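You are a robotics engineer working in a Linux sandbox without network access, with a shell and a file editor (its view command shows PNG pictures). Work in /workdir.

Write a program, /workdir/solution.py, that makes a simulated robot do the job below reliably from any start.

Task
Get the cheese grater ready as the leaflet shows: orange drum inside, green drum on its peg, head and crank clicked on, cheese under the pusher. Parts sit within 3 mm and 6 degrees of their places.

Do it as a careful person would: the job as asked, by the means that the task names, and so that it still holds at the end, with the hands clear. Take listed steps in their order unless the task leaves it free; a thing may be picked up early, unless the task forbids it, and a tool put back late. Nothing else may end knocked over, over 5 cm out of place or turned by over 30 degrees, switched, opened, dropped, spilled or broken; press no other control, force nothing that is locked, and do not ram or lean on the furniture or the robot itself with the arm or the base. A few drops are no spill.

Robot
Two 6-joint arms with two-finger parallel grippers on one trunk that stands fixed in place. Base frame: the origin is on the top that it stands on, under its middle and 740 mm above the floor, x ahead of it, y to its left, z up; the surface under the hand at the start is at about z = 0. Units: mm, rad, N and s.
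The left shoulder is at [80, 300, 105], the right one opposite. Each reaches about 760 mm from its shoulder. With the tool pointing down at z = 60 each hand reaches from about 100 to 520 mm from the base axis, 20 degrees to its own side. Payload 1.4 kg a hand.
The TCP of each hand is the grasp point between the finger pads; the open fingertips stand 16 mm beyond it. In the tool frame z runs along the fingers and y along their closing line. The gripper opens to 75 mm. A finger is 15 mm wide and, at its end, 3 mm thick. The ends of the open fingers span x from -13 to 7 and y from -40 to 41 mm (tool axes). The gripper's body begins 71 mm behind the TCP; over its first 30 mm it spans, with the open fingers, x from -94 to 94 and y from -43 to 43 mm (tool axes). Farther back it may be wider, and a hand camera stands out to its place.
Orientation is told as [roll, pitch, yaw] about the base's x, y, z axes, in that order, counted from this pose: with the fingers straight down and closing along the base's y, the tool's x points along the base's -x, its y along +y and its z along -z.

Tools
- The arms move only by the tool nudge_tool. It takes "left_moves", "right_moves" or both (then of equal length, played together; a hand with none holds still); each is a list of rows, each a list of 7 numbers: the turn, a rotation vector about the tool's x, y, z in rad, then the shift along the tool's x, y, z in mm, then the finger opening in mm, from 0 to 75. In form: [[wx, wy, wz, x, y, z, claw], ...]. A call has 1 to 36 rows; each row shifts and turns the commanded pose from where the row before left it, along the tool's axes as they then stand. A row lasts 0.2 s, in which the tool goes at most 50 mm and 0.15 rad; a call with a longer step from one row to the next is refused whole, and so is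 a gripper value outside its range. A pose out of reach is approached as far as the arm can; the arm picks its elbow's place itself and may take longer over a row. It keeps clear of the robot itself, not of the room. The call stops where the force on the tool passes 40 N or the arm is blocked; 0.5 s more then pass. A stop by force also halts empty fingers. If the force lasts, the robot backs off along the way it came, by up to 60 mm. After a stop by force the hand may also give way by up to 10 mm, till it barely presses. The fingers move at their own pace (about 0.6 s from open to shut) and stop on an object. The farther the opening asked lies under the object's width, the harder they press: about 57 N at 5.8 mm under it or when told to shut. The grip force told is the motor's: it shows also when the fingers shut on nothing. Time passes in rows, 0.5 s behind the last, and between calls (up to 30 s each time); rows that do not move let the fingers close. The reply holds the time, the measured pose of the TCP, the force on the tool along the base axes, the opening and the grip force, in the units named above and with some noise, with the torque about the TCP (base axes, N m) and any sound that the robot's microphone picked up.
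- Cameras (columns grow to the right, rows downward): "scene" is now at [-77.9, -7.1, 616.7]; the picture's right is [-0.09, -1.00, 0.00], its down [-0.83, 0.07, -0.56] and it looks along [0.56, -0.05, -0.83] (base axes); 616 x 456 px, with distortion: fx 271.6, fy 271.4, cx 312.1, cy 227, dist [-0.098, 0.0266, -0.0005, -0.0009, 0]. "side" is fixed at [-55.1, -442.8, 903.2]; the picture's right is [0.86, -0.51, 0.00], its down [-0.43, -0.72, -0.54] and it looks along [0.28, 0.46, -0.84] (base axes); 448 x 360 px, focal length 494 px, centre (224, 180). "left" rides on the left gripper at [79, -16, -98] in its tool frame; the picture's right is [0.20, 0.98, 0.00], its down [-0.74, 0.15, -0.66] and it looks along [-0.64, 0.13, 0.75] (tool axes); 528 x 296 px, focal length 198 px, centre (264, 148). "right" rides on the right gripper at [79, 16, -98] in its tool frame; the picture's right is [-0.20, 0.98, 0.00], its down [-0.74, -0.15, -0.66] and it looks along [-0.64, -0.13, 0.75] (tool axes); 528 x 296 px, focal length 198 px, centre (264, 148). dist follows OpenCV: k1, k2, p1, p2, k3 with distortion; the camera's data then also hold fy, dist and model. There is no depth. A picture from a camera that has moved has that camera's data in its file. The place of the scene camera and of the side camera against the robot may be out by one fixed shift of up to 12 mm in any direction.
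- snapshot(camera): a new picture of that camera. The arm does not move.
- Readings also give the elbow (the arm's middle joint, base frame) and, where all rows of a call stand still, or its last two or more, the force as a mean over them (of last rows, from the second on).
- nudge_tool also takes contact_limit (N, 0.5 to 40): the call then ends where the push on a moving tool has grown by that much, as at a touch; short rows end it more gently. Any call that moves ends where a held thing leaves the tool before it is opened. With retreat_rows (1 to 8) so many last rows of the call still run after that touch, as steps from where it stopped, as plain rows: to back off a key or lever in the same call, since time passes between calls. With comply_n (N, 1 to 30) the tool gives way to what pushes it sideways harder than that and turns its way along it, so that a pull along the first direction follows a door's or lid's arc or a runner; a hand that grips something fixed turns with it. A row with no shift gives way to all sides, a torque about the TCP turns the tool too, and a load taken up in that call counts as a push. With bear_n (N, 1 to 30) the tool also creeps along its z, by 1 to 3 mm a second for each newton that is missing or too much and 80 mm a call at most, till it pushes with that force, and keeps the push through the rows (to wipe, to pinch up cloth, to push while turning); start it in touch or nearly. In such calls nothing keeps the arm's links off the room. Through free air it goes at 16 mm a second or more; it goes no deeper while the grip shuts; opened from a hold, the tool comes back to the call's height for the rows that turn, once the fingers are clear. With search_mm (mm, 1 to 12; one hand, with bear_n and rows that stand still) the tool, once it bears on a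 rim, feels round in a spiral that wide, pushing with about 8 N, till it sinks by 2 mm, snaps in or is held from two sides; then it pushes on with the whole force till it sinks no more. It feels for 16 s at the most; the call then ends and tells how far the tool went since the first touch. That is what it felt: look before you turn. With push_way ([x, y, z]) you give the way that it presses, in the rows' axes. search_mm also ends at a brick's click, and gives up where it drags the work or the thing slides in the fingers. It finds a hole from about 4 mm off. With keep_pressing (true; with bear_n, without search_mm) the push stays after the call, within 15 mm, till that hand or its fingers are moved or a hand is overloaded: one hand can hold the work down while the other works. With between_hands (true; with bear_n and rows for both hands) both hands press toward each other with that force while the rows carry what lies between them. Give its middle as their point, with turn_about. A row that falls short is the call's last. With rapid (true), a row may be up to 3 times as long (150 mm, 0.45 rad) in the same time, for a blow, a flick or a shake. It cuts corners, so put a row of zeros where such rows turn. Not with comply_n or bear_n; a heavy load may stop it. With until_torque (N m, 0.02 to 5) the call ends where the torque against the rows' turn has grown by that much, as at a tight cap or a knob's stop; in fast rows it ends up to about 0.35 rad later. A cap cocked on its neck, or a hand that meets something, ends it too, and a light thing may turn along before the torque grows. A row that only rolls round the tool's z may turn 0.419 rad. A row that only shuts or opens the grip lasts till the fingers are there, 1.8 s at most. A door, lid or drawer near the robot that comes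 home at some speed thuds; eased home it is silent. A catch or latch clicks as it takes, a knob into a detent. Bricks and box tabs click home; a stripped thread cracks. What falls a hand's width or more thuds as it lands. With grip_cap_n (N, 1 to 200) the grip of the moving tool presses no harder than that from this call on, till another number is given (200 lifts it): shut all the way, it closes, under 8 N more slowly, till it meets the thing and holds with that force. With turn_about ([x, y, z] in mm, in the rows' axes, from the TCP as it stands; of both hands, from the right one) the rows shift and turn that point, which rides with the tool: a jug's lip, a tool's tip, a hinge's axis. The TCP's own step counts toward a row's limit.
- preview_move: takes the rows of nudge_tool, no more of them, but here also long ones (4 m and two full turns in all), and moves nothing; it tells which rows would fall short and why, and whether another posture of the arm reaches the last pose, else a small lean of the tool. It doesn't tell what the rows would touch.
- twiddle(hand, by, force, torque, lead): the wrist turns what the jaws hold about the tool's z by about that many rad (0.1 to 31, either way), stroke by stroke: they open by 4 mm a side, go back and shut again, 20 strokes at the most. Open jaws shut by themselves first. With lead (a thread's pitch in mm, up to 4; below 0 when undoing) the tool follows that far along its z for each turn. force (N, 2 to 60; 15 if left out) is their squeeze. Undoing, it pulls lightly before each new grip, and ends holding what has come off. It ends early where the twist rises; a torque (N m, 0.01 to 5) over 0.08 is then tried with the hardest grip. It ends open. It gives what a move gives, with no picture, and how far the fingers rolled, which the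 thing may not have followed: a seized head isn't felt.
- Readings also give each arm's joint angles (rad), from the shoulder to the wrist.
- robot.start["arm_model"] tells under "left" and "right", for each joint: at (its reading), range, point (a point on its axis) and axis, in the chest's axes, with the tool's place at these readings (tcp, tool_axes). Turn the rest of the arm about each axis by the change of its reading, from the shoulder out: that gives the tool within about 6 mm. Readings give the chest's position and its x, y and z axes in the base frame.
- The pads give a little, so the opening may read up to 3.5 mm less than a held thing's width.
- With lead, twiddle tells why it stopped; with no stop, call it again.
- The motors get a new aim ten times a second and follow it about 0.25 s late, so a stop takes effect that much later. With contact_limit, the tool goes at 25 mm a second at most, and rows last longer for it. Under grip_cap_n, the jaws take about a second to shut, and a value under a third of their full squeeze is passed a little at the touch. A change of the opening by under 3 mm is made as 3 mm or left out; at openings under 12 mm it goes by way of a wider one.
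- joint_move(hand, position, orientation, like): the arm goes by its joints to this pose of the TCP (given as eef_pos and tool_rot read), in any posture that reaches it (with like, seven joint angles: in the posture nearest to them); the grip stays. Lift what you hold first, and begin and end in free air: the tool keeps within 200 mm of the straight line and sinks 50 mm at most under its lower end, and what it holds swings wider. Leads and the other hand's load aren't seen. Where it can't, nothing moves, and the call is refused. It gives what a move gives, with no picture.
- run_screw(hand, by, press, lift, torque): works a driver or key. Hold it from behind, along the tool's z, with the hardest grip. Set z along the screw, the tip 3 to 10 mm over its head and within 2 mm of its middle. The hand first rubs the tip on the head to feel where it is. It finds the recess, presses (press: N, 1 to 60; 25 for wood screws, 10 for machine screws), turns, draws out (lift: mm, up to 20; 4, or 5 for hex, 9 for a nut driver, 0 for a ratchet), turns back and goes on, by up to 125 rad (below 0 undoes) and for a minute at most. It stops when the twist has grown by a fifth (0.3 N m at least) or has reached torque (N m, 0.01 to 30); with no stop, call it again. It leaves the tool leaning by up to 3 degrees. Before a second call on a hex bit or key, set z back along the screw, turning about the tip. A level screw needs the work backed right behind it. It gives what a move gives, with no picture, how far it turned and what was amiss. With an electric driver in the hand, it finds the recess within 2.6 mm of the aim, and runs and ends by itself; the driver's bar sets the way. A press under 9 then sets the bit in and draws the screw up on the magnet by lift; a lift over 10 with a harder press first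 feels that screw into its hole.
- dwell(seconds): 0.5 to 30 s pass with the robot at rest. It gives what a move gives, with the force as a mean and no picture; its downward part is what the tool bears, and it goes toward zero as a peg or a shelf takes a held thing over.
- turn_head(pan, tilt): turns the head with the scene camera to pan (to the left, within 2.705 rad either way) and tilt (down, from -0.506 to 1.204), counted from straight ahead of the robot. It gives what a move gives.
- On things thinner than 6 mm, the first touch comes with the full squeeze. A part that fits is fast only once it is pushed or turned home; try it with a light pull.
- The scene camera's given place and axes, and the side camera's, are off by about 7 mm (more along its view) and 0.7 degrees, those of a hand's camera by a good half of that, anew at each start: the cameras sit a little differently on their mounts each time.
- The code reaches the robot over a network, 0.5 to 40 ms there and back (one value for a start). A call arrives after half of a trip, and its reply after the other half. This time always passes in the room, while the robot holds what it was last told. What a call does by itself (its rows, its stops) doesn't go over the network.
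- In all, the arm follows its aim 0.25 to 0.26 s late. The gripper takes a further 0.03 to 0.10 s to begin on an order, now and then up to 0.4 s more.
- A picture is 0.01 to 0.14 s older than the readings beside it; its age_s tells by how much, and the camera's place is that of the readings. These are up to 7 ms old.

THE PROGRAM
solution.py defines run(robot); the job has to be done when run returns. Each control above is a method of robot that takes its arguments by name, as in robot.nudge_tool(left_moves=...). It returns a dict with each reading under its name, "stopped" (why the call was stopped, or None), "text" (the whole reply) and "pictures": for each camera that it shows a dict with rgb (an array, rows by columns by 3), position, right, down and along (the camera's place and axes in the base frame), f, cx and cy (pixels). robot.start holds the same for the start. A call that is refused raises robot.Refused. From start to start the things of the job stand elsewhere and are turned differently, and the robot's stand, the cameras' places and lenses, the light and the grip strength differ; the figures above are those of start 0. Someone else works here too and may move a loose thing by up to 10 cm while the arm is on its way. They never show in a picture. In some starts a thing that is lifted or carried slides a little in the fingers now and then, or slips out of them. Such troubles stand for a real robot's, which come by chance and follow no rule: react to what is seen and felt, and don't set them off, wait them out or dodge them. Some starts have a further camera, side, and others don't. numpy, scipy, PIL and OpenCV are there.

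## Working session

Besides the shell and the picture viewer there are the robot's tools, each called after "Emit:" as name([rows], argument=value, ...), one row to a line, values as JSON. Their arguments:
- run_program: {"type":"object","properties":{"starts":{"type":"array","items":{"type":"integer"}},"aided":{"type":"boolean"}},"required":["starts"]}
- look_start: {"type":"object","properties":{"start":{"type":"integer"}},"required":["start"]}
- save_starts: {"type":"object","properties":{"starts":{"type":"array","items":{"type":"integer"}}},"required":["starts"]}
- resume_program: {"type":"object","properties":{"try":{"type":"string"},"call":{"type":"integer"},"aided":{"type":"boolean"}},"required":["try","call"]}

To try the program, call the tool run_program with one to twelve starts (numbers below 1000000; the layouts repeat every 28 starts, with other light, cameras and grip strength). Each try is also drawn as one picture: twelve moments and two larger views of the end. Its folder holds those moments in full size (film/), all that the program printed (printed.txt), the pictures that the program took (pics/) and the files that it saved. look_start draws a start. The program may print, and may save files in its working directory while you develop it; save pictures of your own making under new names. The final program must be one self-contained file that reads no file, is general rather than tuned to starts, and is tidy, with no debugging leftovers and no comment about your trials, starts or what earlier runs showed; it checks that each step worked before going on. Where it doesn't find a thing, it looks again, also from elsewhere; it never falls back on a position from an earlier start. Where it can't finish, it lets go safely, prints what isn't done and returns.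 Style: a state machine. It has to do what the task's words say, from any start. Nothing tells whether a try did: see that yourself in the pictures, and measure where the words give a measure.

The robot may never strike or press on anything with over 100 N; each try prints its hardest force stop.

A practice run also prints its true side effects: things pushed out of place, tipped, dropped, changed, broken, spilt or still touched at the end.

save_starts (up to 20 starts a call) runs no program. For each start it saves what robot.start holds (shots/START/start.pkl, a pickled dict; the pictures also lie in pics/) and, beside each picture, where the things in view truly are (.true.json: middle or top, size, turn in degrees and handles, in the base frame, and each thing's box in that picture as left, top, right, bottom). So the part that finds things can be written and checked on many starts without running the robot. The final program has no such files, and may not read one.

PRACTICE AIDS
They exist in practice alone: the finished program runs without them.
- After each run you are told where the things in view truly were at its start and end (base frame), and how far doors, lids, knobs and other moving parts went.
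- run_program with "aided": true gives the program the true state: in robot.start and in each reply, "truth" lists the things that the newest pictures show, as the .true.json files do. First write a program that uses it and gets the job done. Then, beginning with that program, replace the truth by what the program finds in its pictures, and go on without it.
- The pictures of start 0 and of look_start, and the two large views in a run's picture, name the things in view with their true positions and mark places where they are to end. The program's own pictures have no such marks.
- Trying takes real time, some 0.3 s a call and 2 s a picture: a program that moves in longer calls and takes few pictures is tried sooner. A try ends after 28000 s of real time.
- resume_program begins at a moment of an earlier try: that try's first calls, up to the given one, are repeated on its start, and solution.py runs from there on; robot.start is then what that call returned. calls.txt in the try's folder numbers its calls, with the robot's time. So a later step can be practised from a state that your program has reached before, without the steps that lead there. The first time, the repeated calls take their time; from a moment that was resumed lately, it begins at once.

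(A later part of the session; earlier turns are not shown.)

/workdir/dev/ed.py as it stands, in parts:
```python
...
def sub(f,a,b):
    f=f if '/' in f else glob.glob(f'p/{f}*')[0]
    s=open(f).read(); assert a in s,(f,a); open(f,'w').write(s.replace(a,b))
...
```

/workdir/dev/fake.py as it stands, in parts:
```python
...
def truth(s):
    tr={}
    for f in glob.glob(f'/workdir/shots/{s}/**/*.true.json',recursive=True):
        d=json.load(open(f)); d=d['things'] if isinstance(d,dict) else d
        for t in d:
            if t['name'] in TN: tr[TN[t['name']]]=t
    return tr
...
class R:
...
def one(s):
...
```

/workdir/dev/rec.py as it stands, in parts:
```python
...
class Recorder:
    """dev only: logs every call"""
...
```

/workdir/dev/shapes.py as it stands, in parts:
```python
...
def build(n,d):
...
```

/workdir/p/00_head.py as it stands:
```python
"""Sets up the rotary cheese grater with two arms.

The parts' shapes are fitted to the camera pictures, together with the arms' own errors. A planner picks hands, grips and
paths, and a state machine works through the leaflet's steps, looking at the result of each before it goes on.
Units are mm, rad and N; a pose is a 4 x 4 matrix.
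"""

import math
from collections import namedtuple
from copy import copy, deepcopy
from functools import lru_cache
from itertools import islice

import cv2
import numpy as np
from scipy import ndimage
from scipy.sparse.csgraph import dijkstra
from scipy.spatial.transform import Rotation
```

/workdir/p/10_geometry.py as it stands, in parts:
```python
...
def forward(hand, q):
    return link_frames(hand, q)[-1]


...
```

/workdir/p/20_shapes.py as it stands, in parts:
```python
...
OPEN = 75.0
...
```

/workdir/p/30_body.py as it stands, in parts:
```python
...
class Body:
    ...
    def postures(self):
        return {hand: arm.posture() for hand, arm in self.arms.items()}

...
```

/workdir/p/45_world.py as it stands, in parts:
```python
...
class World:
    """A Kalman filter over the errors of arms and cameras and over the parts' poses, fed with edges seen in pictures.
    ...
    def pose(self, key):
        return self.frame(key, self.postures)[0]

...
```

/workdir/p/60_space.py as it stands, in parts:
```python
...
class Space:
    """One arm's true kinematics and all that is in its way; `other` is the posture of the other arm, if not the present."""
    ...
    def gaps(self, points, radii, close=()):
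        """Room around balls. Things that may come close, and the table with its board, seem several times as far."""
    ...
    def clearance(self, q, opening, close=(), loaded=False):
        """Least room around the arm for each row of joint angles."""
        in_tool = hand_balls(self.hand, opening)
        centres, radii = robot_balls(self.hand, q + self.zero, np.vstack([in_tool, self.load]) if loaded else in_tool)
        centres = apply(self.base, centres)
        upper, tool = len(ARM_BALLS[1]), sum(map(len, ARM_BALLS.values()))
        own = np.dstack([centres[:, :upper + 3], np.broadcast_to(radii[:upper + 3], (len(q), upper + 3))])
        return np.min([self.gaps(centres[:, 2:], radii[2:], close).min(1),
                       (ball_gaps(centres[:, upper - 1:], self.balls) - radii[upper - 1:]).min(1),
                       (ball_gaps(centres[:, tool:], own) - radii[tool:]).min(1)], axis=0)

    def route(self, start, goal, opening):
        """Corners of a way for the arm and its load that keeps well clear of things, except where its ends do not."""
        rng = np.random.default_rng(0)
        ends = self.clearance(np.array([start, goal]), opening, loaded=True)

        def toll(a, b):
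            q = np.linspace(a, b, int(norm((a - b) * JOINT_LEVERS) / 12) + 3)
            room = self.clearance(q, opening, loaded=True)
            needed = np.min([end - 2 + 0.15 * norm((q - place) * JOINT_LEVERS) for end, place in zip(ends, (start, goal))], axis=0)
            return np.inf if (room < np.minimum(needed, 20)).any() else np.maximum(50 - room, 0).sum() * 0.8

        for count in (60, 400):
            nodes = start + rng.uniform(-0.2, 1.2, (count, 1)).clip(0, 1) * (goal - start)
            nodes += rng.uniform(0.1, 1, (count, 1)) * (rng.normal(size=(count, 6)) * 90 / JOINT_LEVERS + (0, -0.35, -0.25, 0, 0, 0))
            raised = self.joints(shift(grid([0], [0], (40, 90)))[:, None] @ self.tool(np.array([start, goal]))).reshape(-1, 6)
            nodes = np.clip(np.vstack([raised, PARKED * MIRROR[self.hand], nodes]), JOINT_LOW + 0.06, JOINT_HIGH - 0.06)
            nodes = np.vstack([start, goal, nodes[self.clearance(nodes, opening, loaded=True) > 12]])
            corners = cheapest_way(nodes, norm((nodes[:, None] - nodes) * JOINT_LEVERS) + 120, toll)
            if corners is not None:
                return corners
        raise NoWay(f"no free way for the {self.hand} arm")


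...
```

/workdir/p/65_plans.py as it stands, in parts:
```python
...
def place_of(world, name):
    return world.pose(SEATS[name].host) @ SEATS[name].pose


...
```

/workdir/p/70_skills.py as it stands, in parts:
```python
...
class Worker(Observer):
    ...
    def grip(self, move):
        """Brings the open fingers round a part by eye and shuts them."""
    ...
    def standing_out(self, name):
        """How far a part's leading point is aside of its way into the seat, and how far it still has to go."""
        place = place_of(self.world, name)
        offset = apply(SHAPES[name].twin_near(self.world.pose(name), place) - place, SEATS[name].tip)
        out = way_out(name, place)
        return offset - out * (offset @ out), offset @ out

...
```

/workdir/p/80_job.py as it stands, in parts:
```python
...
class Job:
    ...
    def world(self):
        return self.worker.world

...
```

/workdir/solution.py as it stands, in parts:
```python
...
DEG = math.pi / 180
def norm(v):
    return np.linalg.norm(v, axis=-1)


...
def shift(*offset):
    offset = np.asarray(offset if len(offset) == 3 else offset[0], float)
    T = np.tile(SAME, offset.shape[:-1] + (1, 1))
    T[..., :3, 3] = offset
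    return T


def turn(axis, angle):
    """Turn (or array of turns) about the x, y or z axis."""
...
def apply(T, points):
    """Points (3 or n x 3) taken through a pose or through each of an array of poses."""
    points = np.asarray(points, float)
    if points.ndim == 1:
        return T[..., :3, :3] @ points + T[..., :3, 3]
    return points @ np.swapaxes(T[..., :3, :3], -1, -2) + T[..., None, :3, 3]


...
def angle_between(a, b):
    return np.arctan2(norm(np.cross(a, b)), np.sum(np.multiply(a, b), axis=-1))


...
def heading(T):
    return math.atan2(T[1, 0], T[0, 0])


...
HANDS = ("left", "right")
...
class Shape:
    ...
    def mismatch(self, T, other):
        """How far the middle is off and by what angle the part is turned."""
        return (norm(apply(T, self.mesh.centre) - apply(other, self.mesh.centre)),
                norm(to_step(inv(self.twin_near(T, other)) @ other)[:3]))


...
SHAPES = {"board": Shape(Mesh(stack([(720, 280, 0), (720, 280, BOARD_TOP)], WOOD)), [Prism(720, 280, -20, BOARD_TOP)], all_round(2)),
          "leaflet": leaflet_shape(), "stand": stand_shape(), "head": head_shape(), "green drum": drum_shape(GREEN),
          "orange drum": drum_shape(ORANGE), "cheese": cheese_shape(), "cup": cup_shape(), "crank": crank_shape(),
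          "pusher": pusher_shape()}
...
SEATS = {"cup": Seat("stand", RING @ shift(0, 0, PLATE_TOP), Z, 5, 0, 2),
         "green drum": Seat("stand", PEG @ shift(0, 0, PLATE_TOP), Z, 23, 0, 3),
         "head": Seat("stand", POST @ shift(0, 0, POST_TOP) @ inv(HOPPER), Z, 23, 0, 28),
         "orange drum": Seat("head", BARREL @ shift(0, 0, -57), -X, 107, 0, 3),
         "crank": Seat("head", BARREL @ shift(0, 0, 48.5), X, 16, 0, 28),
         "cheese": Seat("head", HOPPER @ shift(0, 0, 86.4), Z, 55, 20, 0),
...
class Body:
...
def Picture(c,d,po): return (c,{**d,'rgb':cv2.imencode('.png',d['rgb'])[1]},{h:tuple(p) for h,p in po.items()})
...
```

```bash
cd /workdir; cat p/70_skills.py p/80_job.py p/90_run.py; cat dev/fake.py dev/ed.py dev/rec.py dev/plib.py
```

```text
# ---------------------------------------------------------------- looking and moving


class Observer(Body):
    """The robot with its picture of the world."""

    def __init__(self, robot):
        super().__init__(robot)
        self.world, self.doubted = World(self.fixed_cameras), set()
        self.world.follow(self.postures())

    def send(self, rows, **options):
        try:
            super().send(rows, **options)
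        finally:
            self.world.follow(self.postures())

    def look(self, cameras, watched=()):
        """Brings the world up to date. The watched parts have to be seen where they are thought to be."""
        pictures = self.pictures(cameras)
        self.world.follow(self.postures())
        scores = self.world.update(pictures, watched)
        self.doubted -= {name for name, score in scores.items() if score.share > FAIR_FIT}
        self.doubted |= {name for name in scores.keys() & SEATS if scores[name].count > 40 and scores[name].share < 0.2}
        lost = [name for name in watched if scores[name].share < POOR_FIT]
        if lost and len(cameras) < len(self.gains):
            return self.look(list(self.gains), watched)
        if lost:
            self.doubted.update(lost)
            raise Trouble(f"the {lost[0]} is not where it was")

    def trim(self, hand):
        """After a move through free air: allows for what the joints fell short by."""
        arm = self.arms[hand]
        arm.trim = np.clip(arm.trim + 0.6 * (arm.goal - arm.q), -0.06, 0.06)

    def travel(self, hand, q):
        arm = self.arms[hand]
        space = Space(self.world, hand)
        corners = [arm.q, *space.route(arm.q, q, max(arm.width, arm.claw))]
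        arm.trim = np.zeros(6)
        self.play({hand: np.vstack([paced(hand, leg, 0.8 if len(space.load) else 1) for leg in zip(corners, corners[1:])])})
        self.trim(hand)

    def joints(self, hand, tools):
        q = Space(self.world, hand).joints(tools)
        if joint_room(q).min() < -0.03:
            raise Trouble(f"a pose is out of the {hand} arm's reach")
        return np.clip(q, JOINT_LOW + 0.015, JOINT_HIGH - 0.015)

    def glide(self, hand, tool, speed=0.35, touch=False):
        """Takes the tool to a pose in a straight line."""
        arm, now = self.arms[hand], self.world.pose(hand)
        step = to_step(inv(now) @ tool)
        corners = self.joints(hand, np.array([now @ from_step(step * share) for share in np.linspace(0, 1, 6)]))
        self.play({hand: paced(hand, corners, speed, math.ceil(norm(arm.force - arm.force_now) / FORCE_STEP))})
        if not touch:
            self.trim(hand)

    def park(self, hand):
        if abs(self.arms[hand].q - PARKED * MIRROR[hand]).max() > 0.1:
            self.travel(hand, PARKED * MIRROR[hand])

    def overview(self, variant):
        """Pictures of the whole table from all cameras; each variant looks from other places."""
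        pictures, rng = [], np.random.default_rng(variant)
        for hand in HANDS:
            self.park(hand)
        for hand in HANDS:
            for k, q in enumerate(OVERVIEWS * MIRROR[hand]):
                q = np.clip(q + rng.normal(size=6) * 40 * min(variant, 1) / JOINT_LEVERS, JOINT_LOW + 0.1, JOINT_HIGH - 0.1)
                if Space(self.world, hand).clearance(q[None], OPEN)[0] > 14:
                    self.arms[hand].claw = 14 if 0 < k < len(OVERVIEWS) - 1 else OPEN
                    with suppress(NoWay):
                        self.travel(hand, q)
                        pictures += self.pictures([hand])
            self.park(hand)
        return pictures + self.pictures(self.fixed_cameras)

    def refresh(self, pictures):
        """Checks all things against an overview and searches it for those that have moved or are missing."""
        scores = self.world.update(pictures, list(self.world.local.keys() - SCENERY))
        gone = [name for name in SHAPES if name not in self.world.local or name in scores and scores[name].share < FAIR_FIT]
        last_seen = {name: self.world.pose(name) for name in gone if name in self.world.local}
        for name in gone:
            self.world.forget(name)
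        for name in gone:
            find(self.world, pictures, name, last_seen.get(name))
        self.doubted = set()


# ---------------------------------------------------------------- handling the parts


class Worker(Observer):
    def tool_for(self, move, T):
        """The tool's pose that puts the held part at T, with the hand turned about as planned."""
        held = inv(self.world.pose(move.hand)) @ self.world.pose(move.name)
        return SHAPES[move.name].twin_near(T, move.target @ move.grip.pose @ held) @ inv(held)

    def grip(self, move):
        """Brings the open fingers round a part by eye and shuts them."""
        name, hand, arm, shape = move.name, move.hand, self.arms[move.hand], SHAPES[move.name]

        def aim():
            if np.any(np.array(shape.mismatch(self.world.pose(name), move.source)) > (15, 0.2)):
                raise Trouble(f"the {name} has moved")
            return shape.twin_near(self.world.pose(name), move.source) @ move.grip.pose

        arm.claw = move.grip.opening
        self.travel(hand, self.joints(hand, aim() @ BACK))
        for back, leeway in ((BACK, (6, 3, 10)), (SAME, (2, 1.2, 2))):
            for attempt in range(4):
                if attempt or back is BACK:
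                    self.look([hand], [name])
                if (abs(inv(aim() @ back) @ self.world.pose(hand))[:3, 3] < leeway).all():
                    break
                self.glide(hand, aim() @ back)
        self.set_claw(hand, 0, shape.squeeze)
        self.world.loosen(name, spread(1.5 * DEG, 1))
        if abs(arm.width + 1 - move.grip.width) > 5:
            raise Trouble(f"the fingers missed the {name}")

    def lift(self, move):
        name, hand, arm = move.name, move.hand, self.arms[move.hand]
        up = Z * LIFT
        if name in SEATS and in_seat(self.world, name):
            up = way_out(name, place_of(self.world, name)) * (SEATS[name].depth + SEATS[name].lead - self.standing_out(name)[1])
        self.world.attach(name, hand)
        arm.force, arm.force_at = Z * SHAPES[name].weight, apply(self.world.local[name], SHAPES[name].mesh.centre)
        self.glide(hand, shift(up) @ self.world.pose(hand), 0.25)
        self.world.loosen(name, spread(DEG, 0.5) * max(1, SHAPES[name].weight / 2))
        self.look([hand], [name])

    def put_down(self, move, T):
        """Lowers the held part, which hangs over T, till it stands there."""
        self.look([move.hand], [move.name])
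        self.glide(move.hand, self.tool_for(move, shift(0, 0, 10) @ T))
        self.look([move.hand], [move.name])
        self.glide(move.hand, self.tool_for(move, shift(0, 0, -2.5) @ T), 0.12, touch=True)

    def relax(self, hands):
        """Takes the force off the hands and lets them rest where they are."""
        for hand in hands:
            self.arms[hand].force = np.zeros(3)
        rows = 1 + int(max(norm(self.arms[hand].force_now) for hand in hands) / FORCE_STEP)
        self.play({hand: [self.arms[hand].q] * rows for hand in hands})

    def let_go(self, move):
        self.relax([move.hand])
        self.world.attach(move.name, SEATS[move.name].host if move.seated else None)
        self.set_claw(move.hand, move.grip.opening)
        self.world.loosen(move.name, spread(2 * DEG, 1.5))
        self.back_off(move.hand)

    def back_off(self, hand):
        """Draws the fingers straight back, as far as the arm can."""
        tools = self.world.pose(hand) @ shift(np.outer(np.linspace(STAND_OFF, 0, 13), -Z))
        self.glide(hand, tools[(joint_room(Space(self.world, hand).joints(tools)) > 0.02).argmax()], 0.4)

    def carry_stand(self, move, track):
        """Carries the stand low along a track, holding it level, and sets it down at its end."""
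        self.glide(move.hand, self.tool_for(move, shift(0, 0, STAND_LIFT - 15) @ track[0]), 0.25)
        self.look([move.hand], ["stand"])
        tools = [self.tool_for(move, shift(0, 0, STAND_LIFT - 15) @ T) for T in track]
        self.play({move.hand: paced(move.hand, self.joints(move.hand, np.array([self.world.pose(move.hand), *tools])), 0.7)})
        self.trim(move.hand)
        self.put_down(move, track[-1])

    def standing_out(self, name):
        """How far a part's leading point is aside of its way into the seat, and how far it still has to go."""
        place = place_of(self.world, name)
        offset = apply(SHAPES[name].twin_near(self.world.pose(name), place) - place, SEATS[name].tip)
        out = way_out(name, place)
        return offset - out * (offset @ out), offset @ out

    def tool_at_seat(self, move, distance):
        place = place_of(self.world, move.name)
        return self.tool_for(move, shift(way_out(move.name, place) * distance) @ place)

    def approach_seat(self, move, watch):
        """Brings the held part before its seat, and the other hand's camera beside it; returns the cameras to go by."""
        seat, hand, other = SEATS[move.name], move.hand, OTHER[move.hand]
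        self.travel(hand, self.joints(hand, self.tool_at_seat(move, seat.depth + seat.lead)))
        if watch:
            place, end = place_of(self.world, move.name), self.tool_at_seat(move, seat.short)
            out = way_out(move.name, place)
            mouth = apply(place, seat.tip) + out * (seat.depth + 15)
            own = unit(mouth - (end @ CAMERA[hand])[:3, 3])
            busy = Space(self.world, hand).joints(np.array([end, end @ BACK]))
            view = plan_view(self.world, other, mouth, [out, own - out * (own @ out)], busy)
            if view is not None:
                self.arms[other].claw = OPEN
                with suppress(NoWay):
                    self.travel(other, view)

    def slide_in(self, move):
        """Aims the held part at its seat by eye and slides it in, drawing back and aiming anew where it catches."""
        name, hand, seat = move.name, move.hand, SEATS[move.name]
        bias, rng = np.zeros(3), np.random.default_rng(0)

        def go(distance, touch=False):
            self.glide(hand, shift(bias * touch) @ self.tool_at_seat(move, distance), 0.12 if touch else 0.2, touch)
            self.look(HANDS, [name, seat.host])
            return self.standing_out(name)

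        self.look(HANDS, [name, seat.host])
        for attempt in range(8):
            for gap in (12, 9, 7, 6, 6):
                aside, out = go(seat.depth + gap)
                if norm(aside) < 1.5 * seat.slack and out < seat.depth + 11:
                    break
            before, (aside, out) = out, go(seat.depth - 10, True)
            if out < seat.depth - 4:
                while seat.short + 2 < out < before - 1.5:
                    before, (aside, out) = out, go(max(out - 30, seat.short - min(seat.push, 3)), True)
                if out < seat.short + 2 + seat.push / 5 and norm(aside) < 2.5:
                    return
            place = place_of(self.world, name)
            bias = bias - 0.7 * aside + cross(rng.normal(size=3), way_out(name, place)) * 0.15 * attempt
        raise Trouble(f"the {name} does not go in")

    def press_home(self, move, against=None):
        """Pushes the held part ever harder till it clicks, while the hand `against` pushes back."""
        name, seat, clicks = move.name, SEATS[move.name], self.clicks
        out, tip = way_out(name, place_of(self.world, name)), apply(self.world.pose(name), seat.tip)
        hands = [move.hand] + [against] * bool(against)
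        for force in np.linspace(0, seat.push, 5)[1:]:
            for hand in hands:
                self.arms[hand].force = -out * force if hand == move.hand else out * (force + 2)
                self.arms[hand].force_at = apply(inv(self.world.pose(hand)), tip)
            self.play({hand: [self.arms[hand].goal] * 6 for hand in hands})
            if self.clicks > clicks:
                break
        self.relax(hands)
        return self.clicks > clicks


# ---------------------------------------------------------------- the job

CLICK_ON = {"head": None, "crank": "orange drum"}
MOST_TROUBLES, MOST_MOVES = 14, 45


class Job:
    """The state machine: each state does its work and returns the next state."""

    def __init__(self, robot):
        self.worker = Worker(robot)
        self.move = self.brace = self.stand_plan = None
        self.clicked, self.shunned = set(), {name: [] for name in SHAPES}
        self.troubles = self.moves = self.searches = 0

    @property
    def world(self):
        return self.worker.world

    def run(self):
        state = self.rise
        while state:
            try:
                state = state()
            except Trouble as trouble:
                self.troubles += 1
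                print(f"{state.__name__}: {trouble}")
                state = self.recover if self.troubles < MOST_TROUBLES + 3 else self.report

    def is_done(self, name):
        if not self.world.local.keys() >= {name, SEATS[name].host}:
            return False
        distance, angle = SHAPES[name].mismatch(self.world.pose(name), place_of(self.world, name))
        return name in self.clicked and in_seat(self.world, name) if name in CLICK_ON else distance < 3 and angle < 6 * DEG

    def rise(self):
        """Lifts both hands straight up from between the things, leaning them outward to reach the height."""
        paths = {}
        for hand, arm in self.worker.arms.items():
            T = forward(hand, arm.q)
            axis = unit(cross(T[:3, 3] - BASE[hand][:3, 3], Z))
            tools = [shift(0, 0, z) @ about(T[:3, 3], from_step([*(axis * z / 400), 0, 0, 0])) @ T for z in range(0, 121, 30)]
            paths[hand] = paced(hand, inverse(hand, np.array(tools)))
        self.worker.play(paths)
        return self.survey

    def survey(self):
        pictures = self.worker.overview(self.searches)
        if "stand" in self.world.local:
            self.worker.refresh(pictures)
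        else:
            self.worker.world = find_everything(self.worker.fixed_cameras, pictures)
        missing = SHAPES.keys() - self.world.local.keys()
        self.searches = self.searches + 1 if missing else 0
        if missing:
            raise Trouble("not found: " + ", ".join(sorted(missing)))
        return self.choose

    def choose(self):
        """Decides on the next pick and place."""
        todo = [name for name in SEATS if not self.is_done(name)]
        self.move, self.moves = None, self.moves + 1
        if not todo or self.moves > MOST_MOVES:
            return self.finish
        if self.worker.doubted:
            return self.survey
        if "head" in todo and site_cost(self.world, self.world.pose("stand")) > 3:
            self.stand_plan = plan = plan_stand(self.world)
            self.move = plan.move
            if plan.blockers:
                self.move = plan_move(self.world, plan.blockers[0], plan.keep_clear, self.shunned[plan.blockers[0]])
        else:
            self.move = plan_move(self.world, todo[0], shunned=self.shunned[todo[0]])
        return self.take

    def take(self):
        self.worker.park(OTHER[self.move.hand])
        self.worker.grip(self.move)
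        self.worker.lift(self.move)
        return self.fit if self.move.seated else self.set_aside

    def set_aside(self):
        worker, move = self.worker, self.move
        if move.name == "stand":
            worker.carry_stand(move, self.stand_plan.track)
        else:
            worker.travel(move.hand, worker.joints(move.hand, worker.tool_for(move, shift(0, 0, LIFT) @ move.target)))
            worker.put_down(move, move.target)
        return self.release

    def fit(self):
        worker, move = self.worker, self.move
        if CLICK_ON.get(move.name):
            self.brace = plan_brace(self.world, CLICK_ON[move.name], OTHER[move.hand])
            worker.grip(self.brace)
        worker.approach_seat(move, watch=not self.brace)
        worker.slide_in(move)
        if move.name in CLICK_ON and worker.press_home(move, self.brace and self.brace.hand):
            self.clicked.add(move.name)
        return self.release

    def release(self):
        worker, move = self.worker, self.move
        worker.let_go(move)
        if self.brace:
            worker.let_go(self.brace)
        self.move = self.brace = None
        if move.seated:
            self.world.local[move.name] = shift(-SEATS[move.name].out * SEATS[move.name].short) @ self.world.local[move.name]
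        worker.look(HANDS, [move.name])
        return self.choose

    def recover(self):
        return self.report

    def finish(self):
        for hand in HANDS:
            self.worker.park(hand)
        return self.report

    def report(self):
        todo = [name for name in SEATS if not self.is_done(name)]
        print("Not done: " + ", ".join(todo) if todo else "The grater is ready.")


def run(robot):
    Job(robot).run()
"""offline test of planning: perfect robot, no vision"""
import plib
from vlib import *
from multiprocessing import Pool
import io,contextlib,traceback
def truth(s):
    tr={}
    for f in glob.glob(f'/workdir/shots/{s}/**/*.true.json',recursive=True):
        d=json.load(open(f)); d=d['things'] if isinstance(d,dict) else d
        for t in d:
            if t['name'] in TN: tr[TN[t['name']]]=t
    return tr
def world_of(s,fixed):
    tr=truth(s); w=World(fixed); rng=np.random.default_rng(s)
    for n,t in tr.items():
        T=tpose(n,t)
        if t['tilt']>45 and n!='cheese':
            sh=SHAPES[n]; k=1 if n!='head' else {8:2,19:1,26:1,20:3}[s]
            T=shift(*t['centre'][:2],0)@turn('z',t['yaw']*DEG if n!='orange drum' else rng.uniform(0,7))@sh.rests[k]
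        w.put(n,T,spread(0,0))
    w.walls=np.array(tr['board']['centre'][:2])+[400,600.]
    for h in HANDS: w.errors[w.slots[h,'zero']]=rng.normal(size=6)*ARM_ERRORS['zero']
    w.accepted=w.errors.copy(); return w
class R:
    def __init__(s,k): s.start=pickle.load(open(f'/workdir/shots/{k}/start.pkl','rb'))
def one(s):
    N=[0,0]
    def send(self,rows,**o):
        N[0]+=1; N[1]+=max(map(len,rows.values()))
        for h in rows:
            a=self.arms[h]; a.q=a.goal; a.width=a.claw or (j.brace if j.brace and j.brace.hand==h else j.move).grip.width
            if norm(a.force_now)>13.5: self.clicks+=1
    Body.send=send; Observer.look=lambda *a:None; Body.pictures=lambda *a:[]
    def fe(fixed,p): w=world_of(s,fixed); w.follow(j.worker.postures()); return w
    plib.find_everything=fe
    out=io.StringIO(); t0=time.time(); j=Job(R(s)); tk=j.take
    def take():
        m=j.move; print(f"{m.name[:3]}{'' if m.seated else '~'}{m.hand[0].upper()}{m.cost:.0f}",end=' '); return tk()
    j.take=take
    with contextlib.redirect_stdout(out):
        try: j.run()
        except Exception: print(traceback.format_exc()[-900:])
    return f'{s} {time.time()-t0:.0f}s {N} '+out.getvalue()
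if __name__=='__main__':
    for t in Pool(2).imap(one,[int(a) for a in sys.argv[1:]] or range(28)): print(t,end='',flush=True)
import glob,os
os.chdir('/workdir')
def sub(f,a,b):
    f=f if '/' in f else glob.glob(f'p/{f}*')[0]
    s=open(f).read(); assert a in s,(f,a); open(f,'w').write(s.replace(a,b))
def between(f,a,b,new):
    f=f if '/' in f else glob.glob(f'p/{f}*')[0]
    s=open(f).read(); i=s.index(a); j=s.index(b,i+1) if b else len(s); open(f,'w').write(s[:i]+new+s[j:])


import pickle, time, traceback
class Recorder:
    """dev only: logs every call"""
    def __init__(s,robot): s.robot=robot; s.start=robot.start; s.Refused=robot.Refused; s.log=[('start',{},s.pack(robot.start))]; s.truth={t['name']:t for t in robot.start.get('truth') or []}; s.clock=0
    def pack(s,r):
        r=dict(r); r['pictures']={c:{**p,'rgb':cv2.imencode('.png',p['rgb'])[1]} for c,p in (r.get('pictures') or {}).items()}; return r
    def __getattr__(s,name):
        def call(**kw):
            r=getattr(s.robot,name)(**kw); s.log.append((name,kw,s.pack(r))); s.clock=r.get('clock',s.clock)
            for t in r.get('truth') or []: s.truth[t['name']]=t
            odd=[f'{k}: {r[k]}' for k in r if 'reach' in k or 'sound' in k or 'heard' in k]
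            if r.get('stopped') or odd: print(f'  [{len(s.log)-1}] ROBOT',r.get('stopped'),odd)
            return r
        return call
import pickle,glob,sys,time,json,os
for _f in sorted(glob.glob('/workdir/p/[0-8]*.py')): exec(compile(open(_f).read(),_f,'exec'))
from mont import mont,lab
np.set_printoptions(precision=2,suppress=True,linewidth=170)
```

```bash
cd /workdir; cat dev/vlib.py dev/mont.py; sed -i 's/^from copy import copy, deepcopy/from contextlib import suppress\nfrom copy import copy, deepcopy/' p/00_head.py
cd dev; cat > t3.py <<'E'
from fake import *
for s in (0,2,4,19,25):
  j=Job(R(s)); w=j.world
  for h in HANDS:
    sp=Space(w,h)
    Q=np.vstack([OVERVIEWS*MIRROR[h]])
    print(s,h,forward(h,j.worker.arms[h].q)[:3,3], j.worker.arms[h].q, sp.clearance(Q,OPEN))
E
OMP_NUM_THREADS=1 python3 t3.py
```

```text
from plib import *
TN={'grater stand':'stand','catch cup':'cup','coarse drum':'orange drum','fine drum':'green drum','cheddar cube':'cheese','food pusher':'pusher','grater head':'head','grater crank':'crank','short beech board':'board','cheese grater leaflet':'leaflet'}
S17=[0,1,2,4,7,8,9,12,14,16,20,24,19]
def survey(s):
    pics,tr,st=pickle.load(open(f'/workdir/runs/{"016" if s==19 else "017"}_start{s}/log.pkl','rb'))
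    G={c:balancing_gains(d['rgb']) for c,d in pickle.load(open(f'/workdir/shots/{s}/start.pkl','rb'))['pictures'].items()}
    return [Picture(c,{**d,'rgb':cv2.imdecode(d['rgb'],1)},G[c],{h:Posture(*p,own_weight_torques(h,p[0])) for h,p in po.items()}) for c,d,po in pics],{TN[k]:v for k,v in tr.items() if k in TN}
def tpose(n,t):
    R=turn('z',t['yaw']*DEG)
    if n=='leaflet': return shift(*t['centre'][:2],0)@R
    return shift(t['centre'])@R@shift(-SHAPES[n].mesh.centre)
def overlay(w,p,names=None,scale=1,box=None,gain=1.2,text=''):
    x0,y0,x1,y1=box or (0,0,*p.size)
    im=cv2.warpAffine(np.clip(p.rgb*gain,0,255).astype(np.uint8),np.array([[scale,0,(.5-x0)*scale-.5],[0,scale,(.5-y0)*scale-.5]],float),(int((x1-x0)*scale),int((y1-y0)*scale)),flags=cv2.INTER_CUBIC)
    C=inv(w.camera(p)[0])
    for n,e in w.visible_edges(p,names or [*w.local,*HANDS]).items():
        for a,b in ((p.pixels(apply(C@w.frame(n,p.postures)[0],e[0]))+.5-[x0,y0])*scale).astype(int):
            if 0<=a<im.shape[1] and 0<=b<im.shape[0]: im[b:b+1+(scale>1.5),a:a+1+(scale>1.5)]=(0,255,255)
    return lab(im,text or p.camera)
def cmp(w,n,t):
    T=w.pose(n); c=apply(T,SHAPES[n].mesh.centre); per={'board':180,'pusher':180,'cheese':90}.get(n,360)
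    dy=0 if SHAPES[n].round else (heading(T)/DEG-t['yaw']+per/2)%per-per/2
    tilt=angle_between(T[:3,2],Z)/DEG if n!='cheese' else math.acos(min(1,abs(T[2,:3]).max()))/DEG
    return np.r_[c-t['centre'],dy,tilt-t['tilt']]
def crops(w,P,point,radius,n=4,size=300,names=None,text=''):
    L=[]
    for p in P:
        w.mark_robot(p); c=apply(inv(w.camera(p)[0]),np.array(point)+np.r_[[[0,0,0]],circle(radius*.5,0,6)]); u=p.pixels(c)
        if p.shows(u,c[:,2]).mean()>.8: L.append((c[0,2],len(L),u[0],p))
    out=[]
    for d,_,u,p in sorted(L)[:n]:
        r=radius*p.f/d; out.append(overlay(w,p,names,size/2/r,(*(u-r),*(u+r)),text=text))
    return out
def parked(w): w.follow({h:Posture(PARKED*MIRROR[h],np.zeros(6),75.,own_weight_torques(h,PARKED*MIRROR[h])) for h in HANDS}); return w
def gtxt(g): return f'w{g.width:.0f} at{apply(g.pose,(0,0,6)).round().astype(int).tolist()} z{g.pose[:3,2].round(2).tolist()}'
import sys,pickle,numpy as np,cv2
def mont(ims,cols,out='dev/v.png'):
    h=max(i.shape[0] for i in ims);w=max(i.shape[1] for i in ims);rows=-(-len(ims)//cols)
    W=np.zeros((rows*h,cols*w,3),np.uint8)
    for k,i in enumerate(ims): W[k//cols*h:k//cols*h+i.shape[0],k%cols*w:k%cols*w+i.shape[1]]=i
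    cv2.imwrite(out,W[:,:,::-1])
def lab(im,t):
    im=np.ascontiguousarray(im); cv2.putText(im,t,(3,13),0,.45,(0,0,0),3); cv2.putText(im,t,(3,13),0,.45,(255,255,0),1); return im
if __name__=='__main__':
    # mont.py RUN cols scale id[:x0,y0,x1,y1] ...   (hand pictures are shown turned by 180 deg if scale<0)
    import glob
    run=glob.glob(f'runs/{int(sys.argv[1]):03d}_*')[0];cols=int(sys.argv[2]);sc=float(sys.argv[3]);ims=[]
    for a in sys.argv[4:]:
        i,_,box=a.partition(':')
        if '-' in i: lo,hi=map(int,i.split('-'))
        else: lo=hi=int(i)
        for n in range(lo,hi+1):
          for f in sorted(glob.glob(f'{run}/pics/{n:03d}_*.png')):
            im=cv2.imread(f)[:,:,::-1]
            if box: x0,y0,x1,y1=map(int,box.split(',')); im=im[y0:y1,x0:x1]
            if sc<0 and ('left' in f or 'right' in f): im=im[::-1,::-1]
            im=cv2.resize(im,None,fx=abs(sc),fy=abs(sc),interpolation=cv2.INTER_CUBIC if abs(sc)>1 else cv2.INTER_AREA)
            ims.append(lab(im,f.split('/')[-1][:-4]))
    mont(ims,cols)
0 left [398.97 294.56 125.49] [-0.01  0.44  1.28  1.42 -0.01  0.01] [ 11.96  11.22  10.18  14.52  10.88 -10.9   -8.77]
0 right [ 397.55 -295.24  126.06] [ 0.01  0.44  1.28  1.43  0.01 -0.01] [ 11.96  11.22  10.18  14.52  10.88 -10.9   -8.77]
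2 left [398.17 294.78 116.71] [-0.01  0.44  1.32  1.39 -0.01  0.01] [ 11.96  11.22  10.18  14.52  10.88 -10.9   -8.77]
2 right [ 387.29 -220.27  122.07] [ 0.21  0.45  1.29  1.43  0.01 -0.2 ] [ 11.96  11.22  10.18  14.52  10.88 -10.9   -8.77]
4 left [306.38 295.63 130.1 ] [-0.01  0.07  1.73  1.34 -0.01 -0.  ] [ 11.96  11.22  10.18  14.52  10.88 -10.9   -8.77]
4 right [ 397.75 -295.02  122.69] [ 0.01  0.45  1.28  1.43  0.01 -0.01] [ 11.96  11.22  10.18  14.52  10.88 -10.9   -8.77]
19 left [397.76 294.61 126.09] [-0.01  0.44  1.28  1.43 -0.01  0.01] [ 11.96  11.22  10.18  14.52  10.88 -10.9   -8.77]
19 right [ 198.27 -527.6   123.72] [-0.9   0.06  1.76  1.3   0.    0.89] [ 11.96  11.22  10.18  14.52  10.88 -10.9   -8.77]
25 left [388.94 219.83 128.98] [-0.21  0.43  1.28  1.43 -0.01  0.21] [ 11.96  11.22  10.18  14.52  10.88 -10.9   -8.77]
25 right [ 397.98 -294.88  128.08] [ 0.01  0.44  1.27  1.44  0.01 -0.01] [ 11.96  11.22  10.18  14.52  10.88 -10.9   -8.77]
```

View /workdir/start0/pics/000_scene.png

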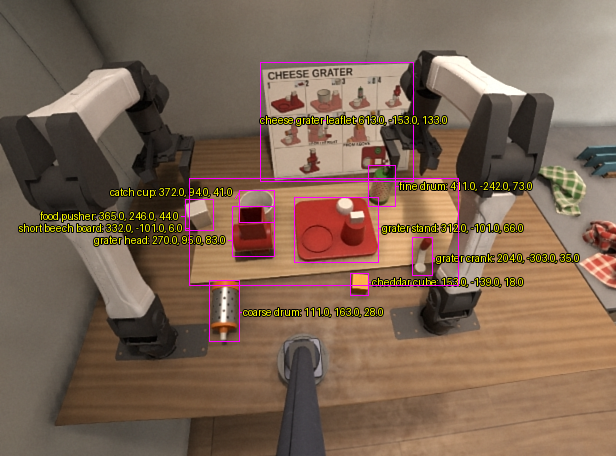

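```bash
cd /workdir/dev; python3 - <<'E'
from ed import *
sub('60','self.gaps(centres[:, 2:], radii[2:], close)','self.gaps(centres[:, upper - 2:], radii[upper - 2:], close)')
E
OMP_NUM_THREADS=1 python3 t3.py | head -2; time OMP_NUM_THREADS=1 python3 fake.py 0 1
```

```text
0 left [398.97 294.56 125.49] [-0.01  0.44  1.28  1.42 -0.01  0.01] [27.47 29.98 19.7  41.86 52.99 22.85 24.17]
0 right [ 397.55 -295.24  126.06] [ 0.01  0.44  1.28  1.43  0.01 -0.01] [39.49 37.92 39.67 41.87 53.   39.86 37.77]
0 3s [9, 163] survey: no free way for the left arm
Not done: cup, green drum, head, orange drum, crank, cheese, pusher
1 3s [9, 163] survey: no free way for the left arm
Not done: cup, green drum, head, orange drum, crank, cheese, pusher
real	0m3.876s
user	0m6.504s
sys	0m0.215s
```

```bash
cd /workdir/dev; cat > t4.py <<'E'
from fake import *
r=Space.route
def route(self,a,b,o):
    t=time.time()
    try: c=r(self,a,b,o); print(self.hand,len(c),round(time.time()-t,2),file=sys.stderr); return c
    except NoWay:
        print('FAIL',self.hand,a,b,self.clearance(np.linspace(a,b,12),o,loaded=True),file=sys.stderr); raise
Space.route=route
print(one(int(sys.argv[1])))
E
OMP_NUM_THREADS=1 python3 t4.py 0
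```

```text
0 3s [9, 163] survey: no free way for the left arm
Not done: cup, green drum, head, orange drum, crank, cheese, pusher
left 1 0.16
right 2 0.15
left 1 0.18
left 2 0.18
left 1 0.04
left 1 0.09
left 1 0.01
left 1 0.17
FAIL left [-0.38 -0.7   2.02  1.42  0.66 -1.9 ] [-0.1  -0.67  1.7   1.42  0.12 -0.82] [22.45 12.1   3.67 -2.64 -6.73 -8.58 -8.17 -5.57 -0.85  5.83 14.34 24.46]
FAIL left [-0.38 -0.7   2.02  1.42  0.66 -1.9 ] [-0.1  -0.67  1.7   1.42  0.12 -0.82] [22.45 12.1   3.67 -2.64 -6.73 -8.58 -8.17 -5.57 -0.85  5.83 14.34 24.46]
```

```bash
cd /workdir/dev; python3 - <<'E'
from ed import *
sub('60','for count in (60, 400):','for count, width in ((60, 90), (250, 160), (500, 260)):')
sub('60','rng.normal(size=(count, 6)) * 90 / JOINT_LEVERS','rng.normal(size=(count, 6)) * width / JOINT_LEVERS')
E
OMP_NUM_THREADS=1 python3 t4.py 0 2>&1 | tr '\n' ';'
```

```text
left 1 0.17;right 2 0.16;left 1 0.17;left 2 0.21;left 1 0.06;left 1 0.11;left 1 0.01;left 1 0.21;left 2 0.37;right 2 0.19;right 2 0.19;right 1 0.06;right 1 0.13;right 1 0.01;right 2 0.18;right 1 0.04;right 1 0.45;right 2 0.65;right 2 0.4;right 1 0.33;left 1 0.16;left 2 0.13;right 2 0.42;left 2 0.45;right 2 0.46;right 2 0.19;left 1 0.1;left 1 0.07;right 2 0.39;right 2 0.39;left 2 0.51;right 1 0.13;left 2 0.49;left 4 1.03;right 1 0.28;left 1 0.39;right 2 0.3;right 1 0.02;right 2 0.36;left 1 0.15;right 2 0.67;right 1 0.02;left 2 0.39;left 2 0.51;right 2 0.4;right 2 0.39;left 1 0.02;left 1 0.1;left 2 0.31;left 2 0.61;right 2 0.43;left 1 0.31;right 2 0.37;0 25s [175, 1786] hea~R0 sta~R3 cupL0 greR0 heaR1 oraL4 cra~R10 craR8 cheL1 pus~L4 pusL0 The grater is ready.;;
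```

```bash
cd /workdir/dev; time OMP_NUM_THREADS=1 python3 fake.py 2>&1 | cut -c1-400
```

```text
< truncated: earlier output is in /tmp/bash_jobs.1000/6e32cf2ba56e/stdout >
ter is ready.
1 3s [17, 326] choose: no way to move the stand
Not done: cup, green drum, head, orange drum, crank, cheese, pusher
2 60s [679, 4650] cup~R0 hea~L0 sta~R3 cupR0 greR0 greR0 greR0 greR0 greR0 greR0 greR0 greR0 greR0 greR0 greR0 greR0 greR0 greR0 greR0 greR0 greR0 greR0 greR0 greR0 greR0 greR0 greR0 greR0 greR0 greR0 greR0 greR0 greR0 greR0 greR0 greR0 greR0 greR0 greR0 greR0 greR0 greR0 greR0 greR0 greR0 Not done: green drum, head, orange drum, crank, cheese, pusher
3 39s [638, 5280] cup~R0 hea~L0 sta~R0 cupR0 greR0 greR0 greR0 greR0 greR0 greR0 greR0 greR0 greR0 greR0 greR0 greR0 greR0 greR0 greR0 greR0 greR0 greR0 greR0 greR0 greR0 greR0 greR0 greR0 greR0 greR0 greR0 greR0 greR0 greR0 greR0 greR0 greR0 greR0 greR0 greR0 greR0 greR0 greR0 greR0 greR0 Not done: green drum, head, orange drum, crank, cheese, pusher
4 5s [27, 403] cup~L0 choose: no way to grip and place the head
Not done: cup, green drum, head, orange drum, crank, cheese, pusher
5 76s [642, 4413] hea~R0 sta~R1 cupL0 greR0 greR0 greR0 greR0 greR0 greR0 greR0 greR0 greR0 greR0 greR0 greR0 greR0 greR0 greR0 greR0 greR0 greR0 greR0 greR0 greR0 greR0 greR0 greR0 greR0 greR0 greR0 greR0 greR0 greR0 greR0 greR0 greR0 greR0 greR0 greR0 greR0 greR0 greR0 greR0 greR0 greR0 Not done: green drum, head, orange drum, crank, cheese, pusher
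6 49s [640, 4258] cup~R0 hea~L0 sta~R2 cupR0 greR0 greR0 greR0 greR0 greR0 greR0 greR0 greR0 greR0 greR0 greR0 greR0 greR0 greR0 greR0 greR0 greR0 greR0 greR0 greR0 greR0 greR0 greR0 greR0 greR0 greR0 greR0 greR0 greR0 greR0 greR0 greR0 greR0 greR0 greR0 greR0 greR0 greR0 greR0 greR0 greR0 Not done: green drum, head, orange drum, crank, cheese, pusher
7 75s [679, 4741] cup~R0 pus~L0 sta~R3 cupR0 greR0 greL0 greL0 greL0 greL0 greL0 greL0 greL0 greL0 greL0 greL0 greL0 greL0 greL0 greL0 greL0 greL0 greL0 greL0 greL0 greL0 greL0 greL0 greL0 greL0 greL0 greL0 greL0 greL0 greL0 greL0 greL0 greL0 greL0 greL0 greL0 greL0 greL0 greL0 greL0 greL0 Not done: green drum, head, orange drum, crank, cheese, pusher
8 77s [679, 4732] cup~R0 pus~L0 sta~R1 cupR0 greR0 greL0 greL0 greL0 greL0 greL0 greL0 greL0 greL0 greL0 greL0 greL0 greL0 greL0 greL0 greL0 greL0 greL0 greL0 greL0 greL0 greL0 greL0 greL0 greL0 greL0 greL0 greL0 greL0 greL0 greL0 greL0 greL0 greL0 greL0 greL0 greL0 greL0 greL0 greL0 greL0 Not done: green drum, head, orange drum, crank, cheese, pusher
9 4s [17, 326] choose: no way to move the stand
Not done: cup, green drum, head, orange drum, crank, cheese, pusher
10 66s [645, 4357] sta~R3 cupL0 greR0 greR0 greR0 greR0 greR0 greR0 greR0 greR0 greR0 greR0 greR0 greR0 greR0 greR0 greR0 greR0 greR0 greR0 greR0 greR0 greR0 greR0 greR0 greR0 greR0 greR0 greR0 greR0 greR0 greR0 greR0 greR0 greR0 greR0 greR0 greR0 greR0 greR0 greR0 greR0 greR0 greR0 greR0 Not done: green drum, head, orange drum, crank, cheese, pusher
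11 4s [17, 326] choose: no way to move the stand
Not done: cup, green drum, head, orange drum, crank, cheese, pusher
12 51s [639, 4238] cup~L0 hea~R0 sta~R2 cupL0 greR0 greR0 greR0 greR0 greR0 greR0 greR0 greR0 greR0 greR0 greR0 greR0 greR0 greR0 greR0 greR0 greR0 greR0 greR0 greR0 greR0 greR0 greR0 greR0 greR0 greR0 greR0 greR0 greR0 greR0 greR0 greR0 greR0 greR0 greR0 greR0 greR0 greR0 greR0 greR0 greR0 Not done: green drum, head, orange drum, crank, cheese, pusher
13 72s [680, 4490] cup~L0 hea~R1 sta~R1 cupL0 greR0 greR0 greR0 greR0 greR0 greR0 greR0 greR0 greR0 greR0 greR0 greR0 greR0 greR0 greR0 greR0 greR0 greR0 greR0 greR0 greR0 greR0 greR0 greR0 greR0 greR0 greR0 greR0 greR0 greR0 greR0 greR0 greR0 greR0 greR0 greR0 greR0 greR0 greR0 greR0 greR0 Not done: green drum, head, orange drum, crank, cheese, pusher
14 86s [643, 5455] hea~L0 sta~R5 cupL0 greR0 greL0 greR0 greL0 greR0 greL0 greR0 greL0 greR0 greL0 greR0 greL0 greR0 greL0 greR0 greL0 greR0 greL0 greR0 greL0 greR0 greL0 greR0 greL0 greR0 greL0 greR0 greL0 greR0 greL0 greR0 greL0 greR0 greL0 greR0 greL0 greR0 greL0 greR0 greL0 greR0 greL0 Not done: green drum, head, 
Still running in the background as job /tmp/bash_jobs.1000/6e32cf2ba56e (pid 3724).
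```

```bash
kill -- -$(cat /tmp/bash_jobs.1000/6e32cf2ba56e/pid); cd /workdir; cat > dev/tail.py <<'E'


# ---- dev only
np.set_printoptions(precision=1,suppress=True,linewidth=200)
TN={'grater stand':'stand','catch cup':'cup','coarse drum':'orange drum','fine drum':'green drum','cheddar cube':'cheese','food pusher':'pusher','grater head':'head','grater crank':'crank','short beech board':'board','cheese grater leaflet':'leaflet'}
NT={v:k for k,v in TN.items()}
def fmt(v): return '('+' '.join(f'{x:.1f}' for x in np.ravel(v))+')'
def run(robot):
    import builtins
    global print
    F=open('trace.txt','w'); rec=Recorder(robot); snaps=[]; t0=time.process_time()
    def log(*a): builtins.print(*a,file=F,flush=True)
    def print(*a):
        log('!!',*a)
        if 'ROBOT' not in str(a[0]): builtins.print(*a)
    def versus(w,n):
        t=rec.truth.get(NT[n]); s=''
        if n not in w.local: return ' unknown'
        T=w.pose(n); c=apply(T,SHAPES[n].mesh.centre)
        if n in SEATS and SEATS[n].host in w.local:
            a,o=job.worker.standing_out(n); ang=SHAPES[n].mismatch(T,place_of(w,n))[1]/DEG
            if norm(a)<25 and o<150:
                s+=f' aside{fmt(a)} out {o:.1f} ang {ang:.1f}'
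                h=rec.truth.get(NT[SEATS[n].host])
                if t and h:
                    H=shift(h['centre'])@turn('z',h['yaw']*DEG)@shift(-SHAPES[SEATS[n].host].mesh.centre)
                    s+=' TRUE'+fmt(t['centre']-apply(H@SEATS[n].pose,SHAPES[n].mesh.centre))
        if t:
            per={'board':180,'pusher':180,'cheese':90}.get(n,360)
            dy=0 if SHAPES[n].round else (heading(T)/DEG-t['yaw']+per/2)%per-per/2
            tilt=angle_between(T[:3,2],Z)/DEG if n!='cheese' else math.acos(min(1,abs(T[2,:3]).max()))/DEG
            s+=f' err{fmt(c-t["centre"])} dyaw {dy:.1f} tilt {tilt:.1f}/{t["tilt"]:.0f}'
        return s
    def snap(tag,pictures):
        snaps.append((tag,len(rec.log)-1,pickle.dumps({**vars(job.world),'postures':{h:tuple(p) for h,p in job.world.postures.items()}}),
                      [(p.camera,p.index,{h:tuple(v) for h,v in p.postures.items()}) for p in pictures]))
    pi=Picture.__init__
    def pinit(self,*a): pi(self,*a); self.index=len(rec.log)-1
    Picture.__init__=pinit
    up=World.update
    def update(self,pictures,watched):
        snap('before '+','.join(watched),pictures); sc=up(self,pictures,watched); snap('after',pictures)
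        low=' '.join(f'{n}:{s.share:.2f}/{s.count:.0f}' for n,s in sc.items() if n not in watched and s.count>25 and s.share<.4)
        for k,n in enumerate(watched): log(f'  [{len(rec.log)-1}] {n} {sc[n].share:.2f}/{sc[n].count:.0f}'+versus(self,n)+(' LOW '+low if low and not k else ''))
        return sc
    World.update=update
    fe=find_everything
    def fe2(f,p):
        job.worker.world=w=fe(f,p); snap('after',p)
        for n in SHAPES: log('  found',n,versus(w,n))
        log('  walls',w.walls)
        return w
    globals()['find_everything']=fe2
    def wrapm(cls,name,pre):
        f=getattr(cls,name)
        def g(self,*a,**k):
            pre(self,*a,**k); return f(self,*a,**k)
        g.__name__=name; setattr(cls,name,g)
    def state(name):
        def pre(self):
            m=self.move
            log(f'{name.upper()} [{len(rec.log)-1}] t={rec.clock:.0f} cpu={time.process_time()-t0:.0f}'+(f' {m.name} {m.hand} seated={m.seated} cost {m.cost:.1f} w{m.grip.width:.0f} at{fmt(m.grip.pose[:3,3])} z{fmt((m.source@m.grip.pose)[:3,2])}->{fmt((m.target@m.grip.pose)[:3,2])} {fmt(m.source[:3,3])}->{fmt(m.target[:3,3])}' if name=='take' else ''))
        wrapm(Job,name,pre)
    for n,f in list(vars(Job).items()):
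        if callable(f) and f.__code__.co_argcount==1 and n not in ('run','todo'): state(n)
    sc_=Body.set_claw
    def set_claw(self,hand,opening,*a,**k):
        sc_(self,hand,opening,*a,**k); log(f'  [{len(rec.log)-1}] claw {hand} {opening:.0f} -> {self.arms[hand].width} force {rec.log[-1][2].get(hand+"_finger_force")}')
    Body.set_claw=set_claw
    try:
        job=Job(rec); job.run()
    except Exception: print(traceback.format_exc()[-700:])
    finally:
        for n in SEATS: log('  END',n,versus(job.world,n))
        builtins.print(f'calls {len(rec.log)} clock {rec.clock:.0f} cpu {time.process_time()-t0:.0f}')
        pickle.dump((rec.log,snaps),open('log.pkl','wb'))
E
cat > dev/build.sh <<'E'
#!/bin/bash
# build.sh [final]
cd /workdir; cat p/*.py > solution.py
[ "$1" = final ] || cat dev/rec.py dev/tail.py >> solution.py
python3 -m py_compile solution.py && wc -l solution.py
E
chmod +x dev/build.sh; dev/build.sh; grep -rhi "sound\|heard\|thud\|click" runs/*/printed.txt runs/*/calls.txt | sort | uniq -c | sort -rn | head -5 | cut -c1-300
```

```text
1910 solution.py
```

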